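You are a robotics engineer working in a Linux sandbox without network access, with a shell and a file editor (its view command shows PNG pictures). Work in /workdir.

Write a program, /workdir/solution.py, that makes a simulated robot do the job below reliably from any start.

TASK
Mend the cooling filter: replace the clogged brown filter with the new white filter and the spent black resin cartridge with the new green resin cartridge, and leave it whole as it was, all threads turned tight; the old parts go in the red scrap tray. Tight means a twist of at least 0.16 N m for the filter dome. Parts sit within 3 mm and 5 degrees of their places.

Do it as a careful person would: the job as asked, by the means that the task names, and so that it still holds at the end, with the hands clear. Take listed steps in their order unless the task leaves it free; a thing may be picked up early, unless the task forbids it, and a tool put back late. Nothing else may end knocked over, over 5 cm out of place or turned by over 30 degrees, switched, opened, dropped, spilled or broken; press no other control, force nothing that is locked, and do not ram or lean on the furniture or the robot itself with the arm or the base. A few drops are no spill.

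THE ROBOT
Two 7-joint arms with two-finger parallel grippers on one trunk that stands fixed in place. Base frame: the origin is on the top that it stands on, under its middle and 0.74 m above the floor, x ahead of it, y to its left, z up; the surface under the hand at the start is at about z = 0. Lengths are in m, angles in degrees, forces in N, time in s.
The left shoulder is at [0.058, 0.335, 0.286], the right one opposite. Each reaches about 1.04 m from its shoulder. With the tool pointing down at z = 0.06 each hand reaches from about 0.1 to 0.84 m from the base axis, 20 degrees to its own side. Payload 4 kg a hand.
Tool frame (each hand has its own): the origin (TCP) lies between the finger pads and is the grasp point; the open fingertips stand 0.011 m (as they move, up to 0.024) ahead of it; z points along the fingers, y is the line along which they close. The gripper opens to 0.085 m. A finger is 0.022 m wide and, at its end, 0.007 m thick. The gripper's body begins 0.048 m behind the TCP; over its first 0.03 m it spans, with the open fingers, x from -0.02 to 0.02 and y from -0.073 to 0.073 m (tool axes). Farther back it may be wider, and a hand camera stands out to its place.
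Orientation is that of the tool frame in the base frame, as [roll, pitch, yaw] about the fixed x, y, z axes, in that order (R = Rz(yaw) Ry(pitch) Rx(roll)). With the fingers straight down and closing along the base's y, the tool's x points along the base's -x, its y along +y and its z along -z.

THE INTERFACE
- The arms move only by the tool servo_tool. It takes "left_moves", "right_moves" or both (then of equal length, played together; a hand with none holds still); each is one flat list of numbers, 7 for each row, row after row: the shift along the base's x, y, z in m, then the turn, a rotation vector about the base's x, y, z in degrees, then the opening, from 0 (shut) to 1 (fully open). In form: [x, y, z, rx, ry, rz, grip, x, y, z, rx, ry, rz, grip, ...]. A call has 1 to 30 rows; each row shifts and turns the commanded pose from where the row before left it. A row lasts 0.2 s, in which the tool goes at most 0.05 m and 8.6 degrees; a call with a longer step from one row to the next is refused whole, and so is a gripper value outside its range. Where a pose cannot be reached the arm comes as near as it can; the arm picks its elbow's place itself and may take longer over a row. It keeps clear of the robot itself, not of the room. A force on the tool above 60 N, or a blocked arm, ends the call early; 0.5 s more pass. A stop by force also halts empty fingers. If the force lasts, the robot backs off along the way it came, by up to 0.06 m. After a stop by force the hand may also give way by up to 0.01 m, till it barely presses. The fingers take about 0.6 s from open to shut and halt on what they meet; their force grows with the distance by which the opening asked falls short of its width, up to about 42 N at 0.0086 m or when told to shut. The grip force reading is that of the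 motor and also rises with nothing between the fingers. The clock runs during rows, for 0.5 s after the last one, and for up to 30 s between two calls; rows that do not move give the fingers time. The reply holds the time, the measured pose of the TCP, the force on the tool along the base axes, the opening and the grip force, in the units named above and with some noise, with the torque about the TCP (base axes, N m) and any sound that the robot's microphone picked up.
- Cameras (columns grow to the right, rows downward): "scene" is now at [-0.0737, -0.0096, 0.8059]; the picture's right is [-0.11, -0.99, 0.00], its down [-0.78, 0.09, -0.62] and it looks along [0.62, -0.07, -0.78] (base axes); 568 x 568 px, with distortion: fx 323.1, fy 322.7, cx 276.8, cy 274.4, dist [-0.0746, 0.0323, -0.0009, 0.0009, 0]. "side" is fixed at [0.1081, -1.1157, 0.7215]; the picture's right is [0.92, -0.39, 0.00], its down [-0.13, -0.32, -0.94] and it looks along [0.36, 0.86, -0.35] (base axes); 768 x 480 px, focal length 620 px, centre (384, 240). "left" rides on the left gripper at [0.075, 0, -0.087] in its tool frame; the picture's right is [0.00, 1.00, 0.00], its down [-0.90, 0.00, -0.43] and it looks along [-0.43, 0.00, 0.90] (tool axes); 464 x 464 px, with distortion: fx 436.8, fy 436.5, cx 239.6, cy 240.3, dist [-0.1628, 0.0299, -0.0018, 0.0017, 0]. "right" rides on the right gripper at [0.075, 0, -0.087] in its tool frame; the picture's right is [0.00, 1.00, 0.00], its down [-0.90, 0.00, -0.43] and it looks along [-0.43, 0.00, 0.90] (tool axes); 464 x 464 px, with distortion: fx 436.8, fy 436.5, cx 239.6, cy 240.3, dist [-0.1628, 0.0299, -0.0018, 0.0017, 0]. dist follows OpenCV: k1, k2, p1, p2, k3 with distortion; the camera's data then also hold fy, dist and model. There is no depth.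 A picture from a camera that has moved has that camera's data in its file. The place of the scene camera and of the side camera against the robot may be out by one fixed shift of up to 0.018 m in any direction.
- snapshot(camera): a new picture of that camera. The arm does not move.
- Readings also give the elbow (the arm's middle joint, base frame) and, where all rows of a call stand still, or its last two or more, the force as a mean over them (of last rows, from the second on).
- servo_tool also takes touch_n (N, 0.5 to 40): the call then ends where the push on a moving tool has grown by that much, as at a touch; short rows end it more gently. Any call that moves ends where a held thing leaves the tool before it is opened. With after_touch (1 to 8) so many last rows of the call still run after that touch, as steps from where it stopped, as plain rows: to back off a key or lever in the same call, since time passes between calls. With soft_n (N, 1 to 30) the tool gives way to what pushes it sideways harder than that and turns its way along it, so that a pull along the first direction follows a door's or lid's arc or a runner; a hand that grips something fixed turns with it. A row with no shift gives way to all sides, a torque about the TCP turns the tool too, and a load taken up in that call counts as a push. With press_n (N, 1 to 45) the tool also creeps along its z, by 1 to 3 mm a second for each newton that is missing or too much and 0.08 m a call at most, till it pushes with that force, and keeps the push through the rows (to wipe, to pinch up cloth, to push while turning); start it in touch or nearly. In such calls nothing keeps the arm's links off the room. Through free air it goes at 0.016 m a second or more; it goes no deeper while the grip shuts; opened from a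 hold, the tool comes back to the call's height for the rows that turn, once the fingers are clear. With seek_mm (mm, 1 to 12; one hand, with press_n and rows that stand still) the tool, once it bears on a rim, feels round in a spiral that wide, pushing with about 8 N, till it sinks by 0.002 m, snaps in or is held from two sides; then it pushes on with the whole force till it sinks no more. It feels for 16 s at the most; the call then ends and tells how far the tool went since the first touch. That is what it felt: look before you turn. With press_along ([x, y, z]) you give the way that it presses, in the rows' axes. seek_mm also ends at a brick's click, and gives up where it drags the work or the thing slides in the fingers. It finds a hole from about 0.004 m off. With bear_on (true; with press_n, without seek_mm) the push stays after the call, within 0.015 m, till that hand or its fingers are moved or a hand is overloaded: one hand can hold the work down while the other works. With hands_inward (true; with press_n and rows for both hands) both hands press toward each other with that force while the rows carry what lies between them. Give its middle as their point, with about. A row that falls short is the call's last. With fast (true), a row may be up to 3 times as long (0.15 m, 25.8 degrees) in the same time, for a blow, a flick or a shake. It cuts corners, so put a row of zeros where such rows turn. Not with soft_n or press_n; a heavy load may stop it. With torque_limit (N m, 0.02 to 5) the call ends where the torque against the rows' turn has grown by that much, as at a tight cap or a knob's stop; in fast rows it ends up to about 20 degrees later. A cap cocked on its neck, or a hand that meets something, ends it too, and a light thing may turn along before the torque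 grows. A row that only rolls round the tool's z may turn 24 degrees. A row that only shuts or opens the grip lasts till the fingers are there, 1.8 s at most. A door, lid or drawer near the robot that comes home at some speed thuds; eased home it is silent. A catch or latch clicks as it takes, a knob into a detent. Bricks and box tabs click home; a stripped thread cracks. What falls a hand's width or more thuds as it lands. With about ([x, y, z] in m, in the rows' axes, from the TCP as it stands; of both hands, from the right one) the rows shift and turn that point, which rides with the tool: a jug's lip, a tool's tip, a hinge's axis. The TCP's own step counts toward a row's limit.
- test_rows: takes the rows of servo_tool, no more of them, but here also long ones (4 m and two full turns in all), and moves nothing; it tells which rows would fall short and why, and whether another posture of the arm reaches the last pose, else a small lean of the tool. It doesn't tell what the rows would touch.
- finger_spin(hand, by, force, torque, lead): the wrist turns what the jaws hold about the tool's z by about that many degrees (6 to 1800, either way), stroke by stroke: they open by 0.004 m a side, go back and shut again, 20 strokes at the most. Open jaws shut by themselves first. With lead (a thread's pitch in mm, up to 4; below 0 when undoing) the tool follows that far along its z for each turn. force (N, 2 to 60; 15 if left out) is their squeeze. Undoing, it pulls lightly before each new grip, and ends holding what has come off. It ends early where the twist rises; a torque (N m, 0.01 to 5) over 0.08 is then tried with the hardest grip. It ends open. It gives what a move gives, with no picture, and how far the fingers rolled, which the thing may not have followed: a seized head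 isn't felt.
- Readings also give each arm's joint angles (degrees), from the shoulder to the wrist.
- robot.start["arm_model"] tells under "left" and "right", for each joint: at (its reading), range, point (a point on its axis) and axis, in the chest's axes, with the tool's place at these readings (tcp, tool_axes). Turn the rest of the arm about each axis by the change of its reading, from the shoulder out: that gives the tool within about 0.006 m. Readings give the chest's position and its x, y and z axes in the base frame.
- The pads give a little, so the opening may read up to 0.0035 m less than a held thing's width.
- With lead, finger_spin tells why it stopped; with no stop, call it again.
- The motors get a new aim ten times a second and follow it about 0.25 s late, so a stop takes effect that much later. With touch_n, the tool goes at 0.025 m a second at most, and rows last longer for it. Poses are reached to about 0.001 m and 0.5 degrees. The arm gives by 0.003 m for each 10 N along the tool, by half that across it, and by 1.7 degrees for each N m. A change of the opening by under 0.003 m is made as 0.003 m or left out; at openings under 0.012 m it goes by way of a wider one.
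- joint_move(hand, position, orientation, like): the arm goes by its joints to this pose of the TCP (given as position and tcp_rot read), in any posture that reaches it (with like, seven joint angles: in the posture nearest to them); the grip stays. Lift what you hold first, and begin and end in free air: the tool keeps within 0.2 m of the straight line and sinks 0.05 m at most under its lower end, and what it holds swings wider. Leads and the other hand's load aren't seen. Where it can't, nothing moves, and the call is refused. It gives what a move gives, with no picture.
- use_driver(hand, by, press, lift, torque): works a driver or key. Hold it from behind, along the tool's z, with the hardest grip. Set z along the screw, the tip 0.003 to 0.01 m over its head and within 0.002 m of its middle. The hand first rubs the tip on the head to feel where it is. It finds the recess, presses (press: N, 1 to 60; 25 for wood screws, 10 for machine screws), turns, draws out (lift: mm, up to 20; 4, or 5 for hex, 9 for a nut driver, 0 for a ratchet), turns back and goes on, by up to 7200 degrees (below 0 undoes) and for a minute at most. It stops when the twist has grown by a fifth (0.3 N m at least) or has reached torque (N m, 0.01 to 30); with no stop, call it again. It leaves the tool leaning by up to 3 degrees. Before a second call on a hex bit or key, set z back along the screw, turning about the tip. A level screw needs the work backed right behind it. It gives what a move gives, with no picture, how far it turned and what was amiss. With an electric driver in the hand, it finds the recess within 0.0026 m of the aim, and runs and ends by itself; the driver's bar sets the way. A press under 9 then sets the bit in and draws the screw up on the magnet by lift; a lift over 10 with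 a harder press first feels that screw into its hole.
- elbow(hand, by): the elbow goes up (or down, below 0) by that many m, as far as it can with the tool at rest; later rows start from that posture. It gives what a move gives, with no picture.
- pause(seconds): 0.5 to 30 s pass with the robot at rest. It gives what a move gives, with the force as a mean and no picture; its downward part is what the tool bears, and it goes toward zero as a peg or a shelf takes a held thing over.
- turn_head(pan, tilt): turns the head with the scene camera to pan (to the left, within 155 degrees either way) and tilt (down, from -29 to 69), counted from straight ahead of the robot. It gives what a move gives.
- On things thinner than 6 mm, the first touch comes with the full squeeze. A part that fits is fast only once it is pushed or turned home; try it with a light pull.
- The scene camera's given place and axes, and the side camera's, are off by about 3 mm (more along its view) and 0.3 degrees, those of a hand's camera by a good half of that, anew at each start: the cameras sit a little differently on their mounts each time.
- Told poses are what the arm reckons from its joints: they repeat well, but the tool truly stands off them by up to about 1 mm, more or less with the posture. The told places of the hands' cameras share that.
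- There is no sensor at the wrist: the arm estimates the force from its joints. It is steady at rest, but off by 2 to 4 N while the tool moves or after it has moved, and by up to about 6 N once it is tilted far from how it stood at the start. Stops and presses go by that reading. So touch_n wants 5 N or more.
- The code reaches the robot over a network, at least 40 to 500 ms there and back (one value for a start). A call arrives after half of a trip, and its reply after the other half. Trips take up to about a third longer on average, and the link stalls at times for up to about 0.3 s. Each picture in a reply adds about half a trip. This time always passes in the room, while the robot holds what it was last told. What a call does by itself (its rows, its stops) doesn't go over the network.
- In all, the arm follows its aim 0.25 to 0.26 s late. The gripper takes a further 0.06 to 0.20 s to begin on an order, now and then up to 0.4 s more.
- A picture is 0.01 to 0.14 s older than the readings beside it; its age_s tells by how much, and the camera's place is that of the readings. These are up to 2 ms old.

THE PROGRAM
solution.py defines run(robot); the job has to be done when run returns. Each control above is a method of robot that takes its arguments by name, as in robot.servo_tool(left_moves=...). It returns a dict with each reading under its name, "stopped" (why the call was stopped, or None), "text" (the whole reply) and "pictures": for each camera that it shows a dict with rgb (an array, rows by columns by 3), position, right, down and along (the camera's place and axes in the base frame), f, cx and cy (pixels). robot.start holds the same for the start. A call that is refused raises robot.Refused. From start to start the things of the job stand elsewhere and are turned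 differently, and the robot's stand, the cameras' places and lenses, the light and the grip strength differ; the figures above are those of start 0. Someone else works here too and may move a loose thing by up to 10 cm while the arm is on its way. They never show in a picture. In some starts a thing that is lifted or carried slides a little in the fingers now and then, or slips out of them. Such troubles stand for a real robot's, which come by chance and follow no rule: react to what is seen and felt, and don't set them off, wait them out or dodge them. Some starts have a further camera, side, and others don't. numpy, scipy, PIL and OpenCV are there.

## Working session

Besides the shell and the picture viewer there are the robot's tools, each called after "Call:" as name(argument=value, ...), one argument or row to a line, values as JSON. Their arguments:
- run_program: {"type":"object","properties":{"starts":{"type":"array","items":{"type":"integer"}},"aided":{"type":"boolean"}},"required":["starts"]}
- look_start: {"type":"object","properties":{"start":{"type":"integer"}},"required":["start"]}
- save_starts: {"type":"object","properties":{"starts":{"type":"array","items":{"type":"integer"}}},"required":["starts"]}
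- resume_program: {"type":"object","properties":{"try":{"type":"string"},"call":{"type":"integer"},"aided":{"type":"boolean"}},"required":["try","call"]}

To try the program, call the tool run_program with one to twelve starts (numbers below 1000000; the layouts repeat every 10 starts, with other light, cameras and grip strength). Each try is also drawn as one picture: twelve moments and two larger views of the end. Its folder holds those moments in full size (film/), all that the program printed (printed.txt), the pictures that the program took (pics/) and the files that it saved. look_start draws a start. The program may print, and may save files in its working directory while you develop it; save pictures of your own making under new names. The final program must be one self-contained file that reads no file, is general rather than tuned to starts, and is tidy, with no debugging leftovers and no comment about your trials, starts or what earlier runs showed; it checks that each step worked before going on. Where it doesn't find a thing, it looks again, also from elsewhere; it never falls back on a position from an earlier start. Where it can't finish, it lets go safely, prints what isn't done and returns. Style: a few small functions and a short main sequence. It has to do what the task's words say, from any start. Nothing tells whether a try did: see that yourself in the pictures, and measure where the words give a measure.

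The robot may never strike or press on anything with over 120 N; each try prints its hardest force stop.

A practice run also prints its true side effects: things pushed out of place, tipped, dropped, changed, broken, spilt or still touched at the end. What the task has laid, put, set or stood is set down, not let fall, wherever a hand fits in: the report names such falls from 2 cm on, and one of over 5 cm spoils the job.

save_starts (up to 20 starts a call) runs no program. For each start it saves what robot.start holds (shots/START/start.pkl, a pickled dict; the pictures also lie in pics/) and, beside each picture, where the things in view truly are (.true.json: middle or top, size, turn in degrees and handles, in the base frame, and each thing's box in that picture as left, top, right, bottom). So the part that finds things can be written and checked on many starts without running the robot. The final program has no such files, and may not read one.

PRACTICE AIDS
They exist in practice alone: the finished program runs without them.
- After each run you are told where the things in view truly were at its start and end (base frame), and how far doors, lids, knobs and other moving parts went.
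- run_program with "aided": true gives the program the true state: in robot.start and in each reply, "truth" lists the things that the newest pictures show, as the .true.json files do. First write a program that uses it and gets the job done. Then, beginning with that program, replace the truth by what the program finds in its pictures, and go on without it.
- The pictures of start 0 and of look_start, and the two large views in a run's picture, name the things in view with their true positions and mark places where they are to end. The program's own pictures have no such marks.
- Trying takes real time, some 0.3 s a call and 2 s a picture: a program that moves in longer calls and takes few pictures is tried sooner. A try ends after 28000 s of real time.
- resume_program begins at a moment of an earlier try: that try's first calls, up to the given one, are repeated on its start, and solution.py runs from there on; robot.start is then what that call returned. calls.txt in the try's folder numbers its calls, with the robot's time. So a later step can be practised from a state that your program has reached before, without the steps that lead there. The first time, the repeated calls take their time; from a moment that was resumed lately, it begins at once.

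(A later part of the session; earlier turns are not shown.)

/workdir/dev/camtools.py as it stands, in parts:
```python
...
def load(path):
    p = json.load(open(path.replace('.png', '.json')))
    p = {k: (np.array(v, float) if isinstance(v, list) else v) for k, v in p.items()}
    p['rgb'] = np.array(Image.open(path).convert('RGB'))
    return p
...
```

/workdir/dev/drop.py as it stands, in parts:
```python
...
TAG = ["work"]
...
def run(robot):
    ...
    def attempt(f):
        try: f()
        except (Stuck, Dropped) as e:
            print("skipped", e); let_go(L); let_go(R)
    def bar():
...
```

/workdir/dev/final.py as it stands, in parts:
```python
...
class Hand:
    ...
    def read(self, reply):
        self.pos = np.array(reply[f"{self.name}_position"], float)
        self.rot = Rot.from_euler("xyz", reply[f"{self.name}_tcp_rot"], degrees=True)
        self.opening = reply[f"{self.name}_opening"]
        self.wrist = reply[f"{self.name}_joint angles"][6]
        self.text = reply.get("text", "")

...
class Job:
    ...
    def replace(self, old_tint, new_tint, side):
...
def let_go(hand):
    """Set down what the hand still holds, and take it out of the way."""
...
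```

Call:
run_program(
  starts=[0,1,2,3,4,5,6,7,8,9],
  aided=true,
)

```text
start 0: the program crashed; ended at 4 s after 3 calls; force stops 0; side effects: none; picture: runs/020_start0/film.png
truly, at the start (base frame, m): cooling filter block middle [0.486, -0.047, 0.074], turned 112.0 degrees; new white filter middle [0.466, -0.336, 0.047], turned 68.0 degrees; new green resin cartridge middle [0.493, -0.269, 0.047], turned 68.0 degrees; filter dome middle [0.501, -0.105, 0.095], turned 112.0 degrees; filter dome middle [0.455, 0.006, 0.095], turned 112.0 degrees; yellow locking bar middle [0.478, -0.05, 0.148], turned 112.0 degrees; clogged brown filter middle [0.501, -0.105, 0.081], turned 112.0 degrees; spent black resin cartridge middle [0.455, 0.006, 0.081], turned 112.0 degrees; red scrap tray top [0.516, 0.221, 0.004], turned 91.0 degrees; red scrap tray middle [0.516, 0.221, 0.018], turned 91.0 degrees; spares tray middle [0.48, -0.302, 0.007], turned 68.0 degrees; cooling filter leaflet middle [0.17, -0.056, 0.133], turned 87.0 degrees
truly, at the end (base frame, m): cooling filter block middle [0.486, -0.047, 0.074], turned 112.0 degrees; new white filter middle [0.466, -0.336, 0.047], turned 68.0 degrees; new green resin cartridge middle [0.493, -0.269, 0.047], turned 68.0 degrees; filter dome middle [0.501, -0.105, 0.095], turned 112.0 degrees; filter dome middle [0.455, 0.006, 0.095], turned 112.0 degrees; yellow locking bar middle [0.478, -0.05, 0.148], turned 112.0 degrees; clogged brown filter middle [0.501, -0.105, 0.081], turned 112.0 degrees; spent black resin cartridge middle [0.455, 0.006, 0.081], turned 112.0 degrees; red scrap tray top [0.516, 0.221, 0.004], turned 91.0 degrees; cooling filter leaflet middle [0.17, -0.056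, 0.133], turned 87.0 degrees; red scrap tray middle [0.516, 0.221, 0.018], turned 91.0 degrees
Traceback (most recent call last):
  File "solution.py", line 850, in run
    job.look_round()
    ~~~~~~~~~~~~~~^^
  File "solution.py", line 742, in look_round
    calibrate(self.right, self.block)
    ~~~~~~~~~^^^^^^^^^^^^^^^^^^^^^^^^
  File "solution.py", line 506, in calibrate
    sight(hand, block, LOOK_HEIGHT, -0.04)
    ~~~~~^^^^^^^^^^^^^^^^^^^^^^^^^^^^^^^^^
  File "solution.py", line 489, in sight
    view = hand.look()
  File "solution.py", line 825, in _look
    LOG.append(dict(tag=TAG[0], hand=s.name, pos=s.pos.tolist(), yaw=float(s.yaw), err=s.mount_error.tolist(), truth=r["truth"], time=r["time"]))
                                                                                                                                      ~^^^^^^^^
KeyError: 'time'

start 1: the program crashed; ended at 5 s after 3 calls; force stops 0; side effects: none; picture: runs/020_start1/film.png
truly, at the start (base frame, m): cooling filter block middle [0.508, 0.051, 0.074], turned 65.0 degrees; new white filter middle [0.491, -0.268, 0.047], turned 110.0 degrees; new green resin cartridge middle [0.467, -0.2, 0.047], turned 110.0 degrees; filter dome middle [0.475, 0.0, 0.095], turned 65.0 degrees; filter dome middle [0.527, 0.108, 0.095], turned 65.0 degrees; yellow locking bar middle [0.501, 0.054, 0.148], turned 65.0 degrees; clogged brown filter middle [0.475, 0.0, 0.081], turned 65.0 degrees; spent black resin cartridge middle [0.527, 0.108, 0.081], turned 65.0 degrees; red scrap tray top [0.488, 0.308, 0.004], turned 80.0 degrees; red scrap tray middle [0.488, 0.308, 0.018], turned 80.0 degrees; spares tray middle [0.479, -0.234, 0.007], turned 110.0 degrees; cooling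 filter leaflet middle [0.178, -0.02, 0.133], turned 90.0 degrees
truly, at the end (base frame, m): cooling filter block middle [0.508, 0.051, 0.074], turned 65.0 degrees; new white filter middle [0.491, -0.268, 0.047], turned 110.0 degrees; new green resin cartridge middle [0.467, -0.2, 0.047], turned 110.0 degrees; filter dome middle [0.475, 0.0, 0.095], turned 65.0 degrees; filter dome middle [0.527, 0.108, 0.095], turned 65.0 degrees; yellow locking bar middle [0.501, 0.054, 0.148], turned 65.0 degrees; clogged brown filter middle [0.475, 0.0, 0.081], turned 65.0 degrees; spent black resin cartridge middle [0.527, 0.108, 0.081], turned 65.0 degrees; red scrap tray top [0.488, 0.308, 0.004], turned 80.0 degrees; red scrap tray middle [0.488, 0.308, 0.018], turned 80.0 degrees; cooling filter leaflet middle [0.178, -0.02, 0.133], turned 90.0 degrees; spares tray middle [0.479, -0.234, 0.007], turned 110.0 degrees
Traceback (most recent call last):
  File "solution.py", line 850, in run
    job.look_round()
    ~~~~~~~~~~~~~~^^
  File "solution.py", line 742, in look_round
    calibrate(self.right, self.block)
    ~~~~~~~~~^^^^^^^^^^^^^^^^^^^^^^^^
  File "solution.py", line 506, in calibrate
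    sight(hand, block, LOOK_HEIGHT, -0.04)
    ~~~~~^^^^^^^^^^^^^^^^^^^^^^^^^^^^^^^^^
  File "solution.py", line 489, in sight
    view = hand.look()
  File "solution.py", line 825, in _look
    LOG.append(dict(tag=TAG[0], hand=s.name, pos=s.pos.tolist(), yaw=float(s.yaw), err=s.mount_error.tolist(), truth=r["truth"], time=r["time"]))
                                                                                                                                      ~^^^^^^^^
KeyError: 'time'

start 2: the program crashed; ended at 6 s after 3 calls; force stops 0; side effects: none; picture: runs/020_start2/film.png
truly, at the start (base frame, m): cooling filter block middle [0.481, -0.067, 0.074], turned 56.0 degrees; new white filter middle [0.438, -0.368, 0.047], turned 96.0 degrees; new green resin cartridge middle [0.43, -0.296, 0.047], turned 96.0 degrees; filter dome middle [0.441, -0.112, 0.095], turned 56.0 degrees; filter dome middle [0.507, -0.012, 0.095], turned 56.0 degrees; yellow locking bar middle [0.474, -0.062, 0.148], turned 56.0 degrees; clogged brown filter middle [0.441, -0.112, 0.081], turned 56.0 degrees; spent black resin cartridge middle [0.507, -0.012, 0.081], turned 56.0 degrees; red scrap tray top [0.503, 0.22, 0.004], turned 112.0 degrees; spares tray middle [0.434, -0.332, 0.007], turned 96.0 degrees; red scrap tray middle [0.503, 0.22, 0.018], turned 112.0 degrees; cooling filter leaflet middle [0.176, -0.028, 0.133], turned 93.0 degrees
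truly, at the end (base frame, m): cooling filter block middle [0.481, -0.067, 0.074], turned 56.0 degrees; new white filter middle [0.438, -0.368, 0.047], turned 96.0 degrees; new green resin cartridge middle [0.43, -0.296, 0.047], turned 96.0 degrees; filter dome middle [0.441, -0.112, 0.095], turned 56.0 degrees; filter dome middle [0.507, -0.012, 0.095], turned 56.0 degrees; yellow locking bar middle [0.474, -0.062, 0.148], turned 56.0 degrees; clogged brown filter middle [0.441, -0.112, 0.081], turned 56.0 degrees; spent black resin cartridge middle [0.507, -0.012, 0.081], turned 56.0 degrees; red scrap tray top [0.503, 0.22, 0.004], turned 112.0 degrees; cooling filter leaflet middle [0.176, -0.028, 0.133], turned 93.0 degrees; red scrap tray middle [0.503, 0.22, 0.018], turned 112.0 degrees
Traceback (most recent call last):
  File "solution.py", line 850, in run
    job.look_round()
    ~~~~~~~~~~~~~~^^
  File "solution.py", line 742, in look_round
    calibrate(self.right, self.block)
    ~~~~~~~~~^^^^^^^^^^^^^^^^^^^^^^^^
  File "solution.py", line 506, in calibrate
    sight(hand, block, LOOK_HEIGHT, -0.04)
    ~~~~~^^^^^^^^^^^^^^^^^^^^^^^^^^^^^^^^^
  File "solution.py", line 489, in sight
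    view = hand.look()
  File "solution.py", line 825, in _look
    LOG.append(dict(tag=TAG[0], hand=s.name, pos=s.pos.tolist(), yaw=float(s.yaw), err=s.mount_error.tolist(), truth=r["truth"], time=r["time"]))
                                                                                                                                      ~^^^^^^^^
KeyError: 'time'

start 3: the program crashed; ended at 4 s after 3 calls; force stops 0; side effects: none; picture: runs/020_start3/film.png
truly, at the start (base frame, m): cooling filter block middle [0.472, 0.068, 0.074], turned 97.0 degrees; new white filter middle [0.527, -0.225, 0.047], turned 103.0 degrees; new green resin cartridge middle [0.511, -0.155, 0.047], turned 103.0 degrees; filter dome middle [0.472, 0.007, 0.095], turned 97.0 degrees; filter dome middle [0.457, 0.126, 0.095], turned 97.0 degrees; yellow locking bar middle [0.465, 0.067, 0.148], turned 97.0 degrees; clogged brown filter middle [0.472, 0.007, 0.081], turned 97.0 degrees; spent black resin cartridge middle [0.457, 0.126, 0.081], turned 97.0 degrees; red scrap tray top [0.446, 0.311, 0.004], turned 87.0 degrees; red scrap tray middle [0.446, 0.311, 0.018], turned 87.0 degrees; spares tray middle [0.519, -0.19, 0.007], turned 103.0 degrees; cooling filter leaflet middle [0.171, 0.054, 0.133], turned 89.0 degrees
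truly, at the end (base frame, m): cooling filter block middle [0.472, 0.068, 0.074], turned 97.0 degrees; new white filter middle [0.527, -0.225, 0.047], turned 103.0 degrees; new green resin cartridge middle [0.511, -0.155, 0.047], turned 103.0 degrees; filter dome middle [0.472, 0.007, 0.095], turned 97.0 degrees; filter dome middle [0.457, 0.126, 0.095], turned 97.0 degrees; yellow locking bar middle [0.465, 0.067, 0.148], turned 97.0 degrees; clogged brown filter middle [0.472, 0.007, 0.081], turned 97.0 degrees; spent black resin cartridge middle [0.457, 0.126, 0.081], turned 97.0 degrees; red scrap tray top [0.446, 0.311, 0.004], turned 87.0 degrees; red scrap tray middle [0.446, 0.311, 0.018], turned 87.0 degrees; cooling filter leaflet middle [0.171, 0.054, 0.133], turned 89.0 degrees; spares tray middle [0.519, -0.19, 0.007], turned 103.0 degrees
Traceback (most recent call last):
  File "solution.py", line 850, in run
    job.look_round()
    ~~~~~~~~~~~~~~^^
  File "solution.py", line 742, in look_round
    calibrate(self.right, self.block)
    ~~~~~~~~~^^^^^^^^^^^^^^^^^^^^^^^^
  File "solution.py", line 506, in calibrate
    sight(hand, block, LOOK_HEIGHT, -0.04)
    ~~~~~^^^^^^^^^^^^^^^^^^^^^^^^^^^^^^^^^
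  File "solution.py", line 489, in sight
    view = hand.look()
  File "solution.py", line 825, in _look
    LOG.append(dict(tag=TAG[0], hand=s.name, pos=s.pos.tolist(), yaw=float(s.yaw), err=s.mount_error.tolist(), truth=r["truth"], time=r["time"]))
                                                                                                                                      ~^^^^^^^^
KeyError: 'time'

start 4: the program crashed; ended at 3 s after 3 calls; force stops 0; side effects: none; picture: runs/020_start4/film.png
truly, at the start (base frame, m): cooling filter block middle [0.455, 0.029, 0.074], turned 92.0 degrees; new white filter middle [0.502, -0.248, 0.047], turned 85.0 degrees; new green resin cartridge middle [0.508, -0.176, 0.047], turned 85.0 degrees; filter dome middle [0.45, -0.031, 0.095], turned 92.0 degrees; filter dome middle [0.445, 0.089, 0.095], turned 92.0 degrees; yellow locking bar middle [0.447, 0.029, 0.148], turned 92.0 degrees; clogged brown filter middle [0.45, -0.031, 0.081], turned 92.0 degrees; spent black resin cartridge middle [0.445, 0.089, 0.081], turned 92.0 degrees; red scrap tray top [0.436, 0.318, 0.004], turned 98.0 degrees; red scrap tray middle [0.436, 0.318, 0.018], turned 98.0 degrees; cooling filter leaflet middle [0.176, -0.043, 0.133], turned 91.0 degrees; spares tray middle [0.505, -0.212, 0.007], turned 85.0 degrees
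truly, at the end (base frame, m): cooling filter block middle [0.455, 0.029, 0.074], turned 92.0 degrees; new white filter middle [0.502, -0.248, 0.047], turned 85.0 degrees; new green resin cartridge middle [0.508, -0.176, 0.047], turned 85.0 degrees; filter dome middle [0.45, -0.031, 0.095], turned 92.0 degrees; filter dome middle [0.445, 0.089, 0.095], turned 92.0 degrees; yellow locking bar middle [0.447, 0.029, 0.148], turned 92.0 degrees; clogged brown filter middle [0.45, -0.031, 0.081], turned 92.0 degrees; spent black resin cartridge middle [0.445, 0.089, 0.081], turned 92.0 degrees; red scrap tray top [0.436, 0.318, 0.004], turned 98.0 degrees; red scrap tray middle [0.436, 0.318, 0.018], turned 98.0 degrees; cooling filter leaflet middle [0.176, -0.043, 0.133], turned 91.0 degrees; spares tray middle [0.505, -0.212, 0.007], turned 85.0 degrees
Traceback (most recent call last):
  File "solution.py", line 850, in run
    job.look_round()
    ~~~~~~~~~~~~~~^^
  File "solution.py", line 742, in look_round
    calibrate(self.right, self.block)
    ~~~~~~~~~^^^^^^^^^^^^^^^^^^^^^^^^
  File "solution.py", line 506, in calibrate
    sight(hand, block, LOOK_HEIGHT, -0.04)
    ~~~~~^^^^^^^^^^^^^^^^^^^^^^^^^^^^^^^^^
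  File "solution.py", line 489, in sight
    view = hand.look()
  File "solution.py", line 825, in _look
    LOG.append(dict(tag=TAG[0], hand=s.name, pos=s.pos.tolist(), yaw=float(s.yaw), err=s.mount_error.tolist(), truth=r["truth"], time=r["time"]))
                                                                                                                                      ~^^^^^^^^
KeyError: 'time'

start 5: the program crashed; ended at 5 s after 3 calls; force stops 0; side effects: none; picture: runs/020_start5/film.png
truly, at the start (base frame, m): cooling filter block middle [0.485, 0.007, 0.074], turned 71.0 degrees; new white filter middle [0.481, -0.279, 0.047], turned 78.0 degrees; new green resin cartridge middle [0.496, -0.209, 0.047], turned 78.0 degrees; filter dome middle [0.458, -0.047, 0.095], turned 71.0 degrees; filter dome middle [0.497, 0.067, 0.095], turned 71.0 degrees; yellow locking bar middle [0.478, 0.01, 0.148], turned 71.0 degrees; clogged brown filter middle [0.458, -0.047, 0.081], turned 71.0 degrees; spent black resin cartridge middle [0.497, 0.067, 0.081], turned 71.0 degrees; red scrap tray top [0.503, 0.33, 0.004], turned 63.0 degrees; spares tray middle [0.488, -0.244, 0.007], turned 78.0 degrees; cooling filter leaflet middle [0.171, 0.017, 0.133], turned 86.0 degrees; red scrap tray middle [0.503, 0.33, 0.018], turned 63.0 degrees
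truly, at the end (base frame, m): cooling filter block middle [0.485, 0.007, 0.074], turned 71.0 degrees; new white filter middle [0.481, -0.279, 0.047], turned 78.0 degrees; new green resin cartridge middle [0.496, -0.209, 0.047], turned 78.0 degrees; filter dome middle [0.458, -0.047, 0.095], turned 71.0 degrees; filter dome middle [0.497, 0.067, 0.095], turned 71.0 degrees; yellow locking bar middle [0.478, 0.01, 0.148], turned 71.0 degrees; clogged brown filter middle [0.458, -0.047, 0.081], turned 71.0 degrees; spent black resin cartridge middle [0.497, 0.067, 0.081], turned 71.0 degrees; red scrap tray top [0.503, 0.33, 0.004], turned 63.0 degrees; red scrap tray middle [0.503, 0.33, 0.018], turned 63.0 degrees; cooling filter leaflet middle [0.171, 0.017, 0.133], turned 86.0 degrees; spares tray middle [0.488, -0.244, 0.007], turned 78.0 degrees
Traceback (most recent call last):
  File "solution.py", line 850, in run
    job.look_round()
    ~~~~~~~~~~~~~~^^
  File "solution.py", line 742, in look_round
    calibrate(self.right, self.block)
    ~~~~~~~~~^^^^^^^^^^^^^^^^^^^^^^^^
  File "solution.py", line 506, in calibrate
    sight(hand, block, LOOK_HEIGHT, -0.04)
    ~~~~~^^^^^^^^^^^^^^^^^^^^^^^^^^^^^^^^^
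  File "solution.py", line 489, in sight
    view = hand.look()
  File "solution.py", line 825, in _look
    LOG.append(dict(tag=TAG[0], hand=s.name, pos=s.pos.tolist(), yaw=float(s.yaw), err=s.mount_error.tolist(), truth=r["truth"], time=r["time"]))
                                                                                                                                      ~^^^^^^^^
KeyError: 'time'

start 6: the program crashed; ended at 5 s after 3 calls; force stops 0; side effects: none; picture: runs/020_start6/film.png
truly, at the start (base frame, m): cooling filter block middle [0.491, -0.026, 0.074], turned 96.0 degrees; new white filter middle [0.53, -0.328, 0.047], turned 109.0 degrees; new green resin cartridge middle [0.507, -0.26, 0.047], turned 109.0 degrees; filter dome middle [0.49, -0.087, 0.095], turned 96.0 degrees; filter dome middle [0.477, 0.033, 0.095], turned 96.0 degrees; yellow locking bar middle [0.484, -0.027, 0.148], turned 96.0 degrees; clogged brown filter middle [0.49, -0.087, 0.081], turned 96.0 degrees; spent black resin cartridge middle [0.477, 0.033, 0.081], turned 96.0 degrees; red scrap tray top [0.542, 0.227, 0.004], turned 102.0 degrees; spares tray middle [0.518, -0.294, 0.007], turned 109.0 degrees; red scrap tray middle [0.542, 0.227, 0.018], turned 102.0 degrees; cooling filter leaflet middle [0.177, -0.003, 0.133], turned 88.0 degrees
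truly, at the end (base frame, m): cooling filter block middle [0.491, -0.026, 0.074], turned 96.0 degrees; new white filter middle [0.53, -0.328, 0.047], turned 109.0 degrees; new green resin cartridge middle [0.507, -0.26, 0.047], turned 109.0 degrees; filter dome middle [0.49, -0.087, 0.095], turned 96.0 degrees; filter dome middle [0.477, 0.033, 0.095], turned 96.0 degrees; yellow locking bar middle [0.484, -0.027, 0.148], turned 96.0 degrees; clogged brown filter middle [0.49, -0.087, 0.081], turned 96.0 degrees; spent black resin cartridge middle [0.477, 0.033, 0.081], turned 96.0 degrees; red scrap tray top [0.542, 0.227, 0.004], turned 102.0 degrees; cooling filter leaflet middle [0.177, -0.003, 0.133], turned 88.0 degrees; red scrap tray middle [0.542, 0.227, 0.018], turned 102.0 degrees
Traceback (most recent call last):
  File "solution.py", line 850, in run
    job.look_round()
    ~~~~~~~~~~~~~~^^
  File "solution.py", line 742, in look_round
    calibrate(self.right, self.block)
    ~~~~~~~~~^^^^^^^^^^^^^^^^^^^^^^^^
  File "solution.py", line 506, in calibrate
    sight(hand, block, LOOK_HEIGHT, -0.04)
    ~~~~~^^^^^^^^^^^^^^^^^^^^^^^^^^^^^^^^^
  File "solution.py", line 489, in sight
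    view = hand.look()
  File "solution.py", line 825, in _look
    LOG.append(dict(tag=TAG[0], hand=s.name, pos=s.pos.tolist(), yaw=float(s.yaw), err=s.mount_error.tolist(), truth=r["truth"], time=r["time"]))
                                                                                                                                      ~^^^^^^^^
KeyError: 'time'

start 7: the program crashed; ended at 14 s after 4 calls; force stops 0; side effects: none; picture: runs/020_start7/film.png
truly, at the start (base frame, m): cooling filter block middle [0.474, 0.065, 0.074], turned 108.0 degrees; new white filter middle [0.496, -0.241, 0.047], turned 102.0 degrees; new green resin cartridge middle [0.481, -0.171, 0.047], turned 102.0 degrees; filter dome middle [0.485, 0.006, 0.095], turned 108.0 degrees; filter dome middle [0.448, 0.12, 0.095], turned 108.0 degrees; yellow locking bar middle [0.466, 0.063, 0.148], turned 108.0 degrees; clogged brown filter middle [0.485, 0.006, 0.081], turned 108.0 degrees; spent black resin cartridge middle [0.448, 0.12, 0.081], turned 108.0 degrees; red scrap tray top [0.498, 0.327, 0.004], turned 104.0 degrees; red scrap tray middle [0.498, 0.327, 0.018], turned 104.0 degrees; cooling filter leaflet middle [0.176, 0.022, 0.133], turned 95.0 degrees; spares tray middle [0.488, -0.206, 0.007], turned 102.0 degrees
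truly, at the end (base frame, m): cooling filter block middle [0.474, 0.065, 0.074], turned 108.0 degrees; new white filter middle [0.496, -0.241, 0.047], turned 102.0 degrees; new green resin cartridge middle [0.481, -0.171, 0.047], turned 102.0 degrees; filter dome middle [0.485, 0.006, 0.095], turned 108.0 degrees; filter dome middle [0.448, 0.12, 0.095], turned 108.0 degrees; yellow locking bar middle [0.466, 0.063, 0.148], turned 108.0 degrees; clogged brown filter middle [0.485, 0.006, 0.081], turned 108.0 degrees; spent black resin cartridge middle [0.448, 0.12, 0.081], turned 108.0 degrees; red scrap tray top [0.498, 0.327, 0.004], turned 104.0 degrees; red scrap tray middle [0.498, 0.327, 0.018], turned 104.0 degrees; cooling filter leaflet middle [0.176, 0.022, 0.133], turned 95.0 degrees; spares tray middle [0.488, -0.206, 0.007], turned 102.0 degrees
Traceback (most recent call last):
  File "solution.py", line 850, in run
    job.look_round()
    ~~~~~~~~~~~~~~^^
  File "solution.py", line 742, in look_round
    calibrate(self.right, self.block)
    ~~~~~~~~~^^^^^^^^^^^^^^^^^^^^^^^^
  File "solution.py", line 506, in calibrate
    sight(hand, block, LOOK_HEIGHT, -0.04)
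    ~~~~~^^^^^^^^^^^^^^^^^^^^^^^^^^^^^^^^^
  File "solution.py", line 489, in sight
    view = hand.look()
  File "solution.py", line 825, in _look
    LOG.append(dict(tag=TAG[0], hand=s.name, pos=s.pos.tolist(), yaw=float(s.yaw), err=s.mount_error.tolist(), truth=r["truth"], time=r["time"]))
                                                                                                                                      ~^^^^^^^^
KeyError: 'time'

start 8: the program crashed; ended at 6 s after 3 calls; force stops 0; side effects: none; picture: runs/020_start8/film.png
truly, at the start (base frame, m): cooling filter block middle [0.453, -0.095, 0.074], turned 99.0 degrees; new white filter middle [0.539, -0.374, 0.047], turned 95.0 degrees; new green resin cartridge middle [0.532, -0.303, 0.047], turned 95.0 degrees; filter dome middle [0.455, -0.155, 0.095], turned 99.0 degrees; filter dome middle [0.436, -0.037, 0.095], turned 99.0 degrees; yellow locking bar middle [0.445, -0.096, 0.148], turned 99.0 degrees; clogged brown filter middle [0.455, -0.155, 0.081], turned 99.0 degrees; spent black resin cartridge middle [0.436, -0.037, 0.081], turned 99.0 degrees; red scrap tray top [0.536, 0.214, 0.004], turned 91.0 degrees; spares tray middle [0.536, -0.338, 0.007], turned 95.0 degrees; red scrap tray middle [0.536, 0.214, 0.018], turned 91.0 degrees; cooling filter leaflet middle [0.174, -0.021, 0.133], turned 92.0 degrees
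truly, at the end (base frame, m): cooling filter block middle [0.453, -0.095, 0.074], turned 99.0 degrees; new white filter middle [0.539, -0.374, 0.047], turned 95.0 degrees; new green resin cartridge middle [0.532, -0.303, 0.047], turned 95.0 degrees; filter dome middle [0.455, -0.155, 0.095], turned 99.0 degrees; filter dome middle [0.436, -0.037, 0.095], turned 99.0 degrees; yellow locking bar middle [0.445, -0.096, 0.148], turned 99.0 degrees; clogged brown filter middle [0.455, -0.155, 0.081], turned 99.0 degrees; spent black resin cartridge middle [0.436, -0.037, 0.081], turned 99.0 degrees; red scrap tray top [0.536, 0.214, 0.004], turned 91.0 degrees; cooling filter leaflet middle [0.174, -0.021, 0.133], turned 92.0 degrees; red scrap tray middle [0.536, 0.214, 0.018], turned 91.0 degrees
Traceback (most recent call last):
  File "solution.py", line 850, in run
    job.look_round()
    ~~~~~~~~~~~~~~^^
  File "solution.py", line 742, in look_round
    calibrate(self.right, self.block)
    ~~~~~~~~~^^^^^^^^^^^^^^^^^^^^^^^^
  File "solution.py", line 506, in calibrate
    sight(hand, block, LOOK_HEIGHT, -0.04)
    ~~~~~^^^^^^^^^^^^^^^^^^^^^^^^^^^^^^^^^
  File "solution.py", line 489, in sight
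    view = hand.look()
  File "solution.py", line 825, in _look
    LOG.append(dict(tag=TAG[0], hand=s.name, pos=s.pos.tolist(), yaw=float(s.yaw), err=s.mount_error.tolist(), truth=r["truth"], time=r["time"]))
                                                                                                                                      ~^^^^^^^^
KeyError: 'time'

start 9: the program crashed; ended at 6 s after 3 calls; force stops 0; side effects: none; picture: runs/020_start9/film.png
truly, at the start (base frame, m): cooling filter block middle [0.493, -0.09, 0.074], turned 56.0 degrees; new white filter middle [0.488, -0.365, 0.047], turned 80.0 degrees; new green resin cartridge middle [0.501, -0.294, 0.047], turned 80.0 degrees; filter dome middle [0.453, -0.135, 0.095], turned 56.0 degrees; filter dome middle [0.519, -0.035, 0.095], turned 56.0 degrees; yellow locking bar middle [0.486, -0.085, 0.148], turned 56.0 degrees; clogged brown filter middle [0.453, -0.135, 0.081], turned 56.0 degrees; spent black resin cartridge middle [0.519, -0.035, 0.081], turned 56.0 degrees; red scrap tray top [0.441, 0.199, 0.004], turned 64.0 degrees; red scrap tray middle [0.441, 0.199, 0.018], turned 64.0 degrees; spares tray middle [0.494, -0.329, 0.007], turned 80.0 degrees; cooling filter leaflet middle [0.178, -0.043, 0.133], turned 94.0 degrees
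truly, at the end (base frame, m): cooling filter block middle [0.493, -0.09, 0.074], turned 56.0 degrees; new white filter middle [0.488, -0.365, 0.047], turned 80.0 degrees; new green resin cartridge middle [0.501, -0.294, 0.047], turned 80.0 degrees; filter dome middle [0.453, -0.135, 0.095], turned 56.0 degrees; filter dome middle [0.519, -0.035, 0.095], turned 56.0 degrees; yellow locking bar middle [0.486, -0.085, 0.148], turned 56.0 degrees; clogged brown filter middle [0.453, -0.135, 0.081], turned 56.0 degrees; spent black resin cartridge middle [0.519, -0.035, 0.081], turned 56.0 degrees; red scrap tray top [0.441, 0.199, 0.004], turned 64.0 degrees; cooling filter leaflet middle [0.178, -0.043, 0.133], turned 94.0 degrees; red scrap tray middle [0.441, 0.199, 0.018], turned 64.0 degrees
Traceback (most recent call last):
  File "solution.py", line 850, in run
    job.look_round()
    ~~~~~~~~~~~~~~^^
  File "solution.py", line 742, in look_round
    calibrate(self.right, self.block)
    ~~~~~~~~~^^^^^^^^^^^^^^^^^^^^^^^^
  File "solution.py", line 506, in calibrate
    sight(hand, block, LOOK_HEIGHT, -0.04)
    ~~~~~^^^^^^^^^^^^^^^^^^^^^^^^^^^^^^^^^
  File "solution.py", line 489, in sight
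    view = hand.look()
  File "solution.py", line 825, in _look
    LOG.append(dict(tag=TAG[0], hand=s.name, pos=s.pos.tolist(), yaw=float(s.yaw), err=s.mount_error.tolist(), truth=r["truth"], time=r["time"]))
                                                                                                                                      ~^^^^^^^^
KeyError: 'time'
```

```bash
cd /workdir/dev && sed -i 's/truth=r\["truth"\], time=r\["time"\]/truth=r["truth"], time=s.time/' drop.py && python3 - <<'E'
import re
s=open('drop.py').read()
s=s.replace('''        except (Stuck, Dropped) as e:
            print("skipped", e); let_go(L); let_go(R)''','''        except Exception as e:
            print("skipped", repr(e)); TAG[0] = "work"; let_go(L); let_go(R)''')
open('drop.py','w').write(s)
E
cat final.py drop.py > ../solution.py; python3 -m pyflakes ../solution.py 2>&1 | head; python3 -c "
import pickle;d=pickle.load(open('/workdir/shots/0/start.pkl','rb'));print(type(d['left_position']), d['pictures']['left']['f'])"
```

```text
python3.13: No module named pyflakes
<class 'list'> 436.8
```

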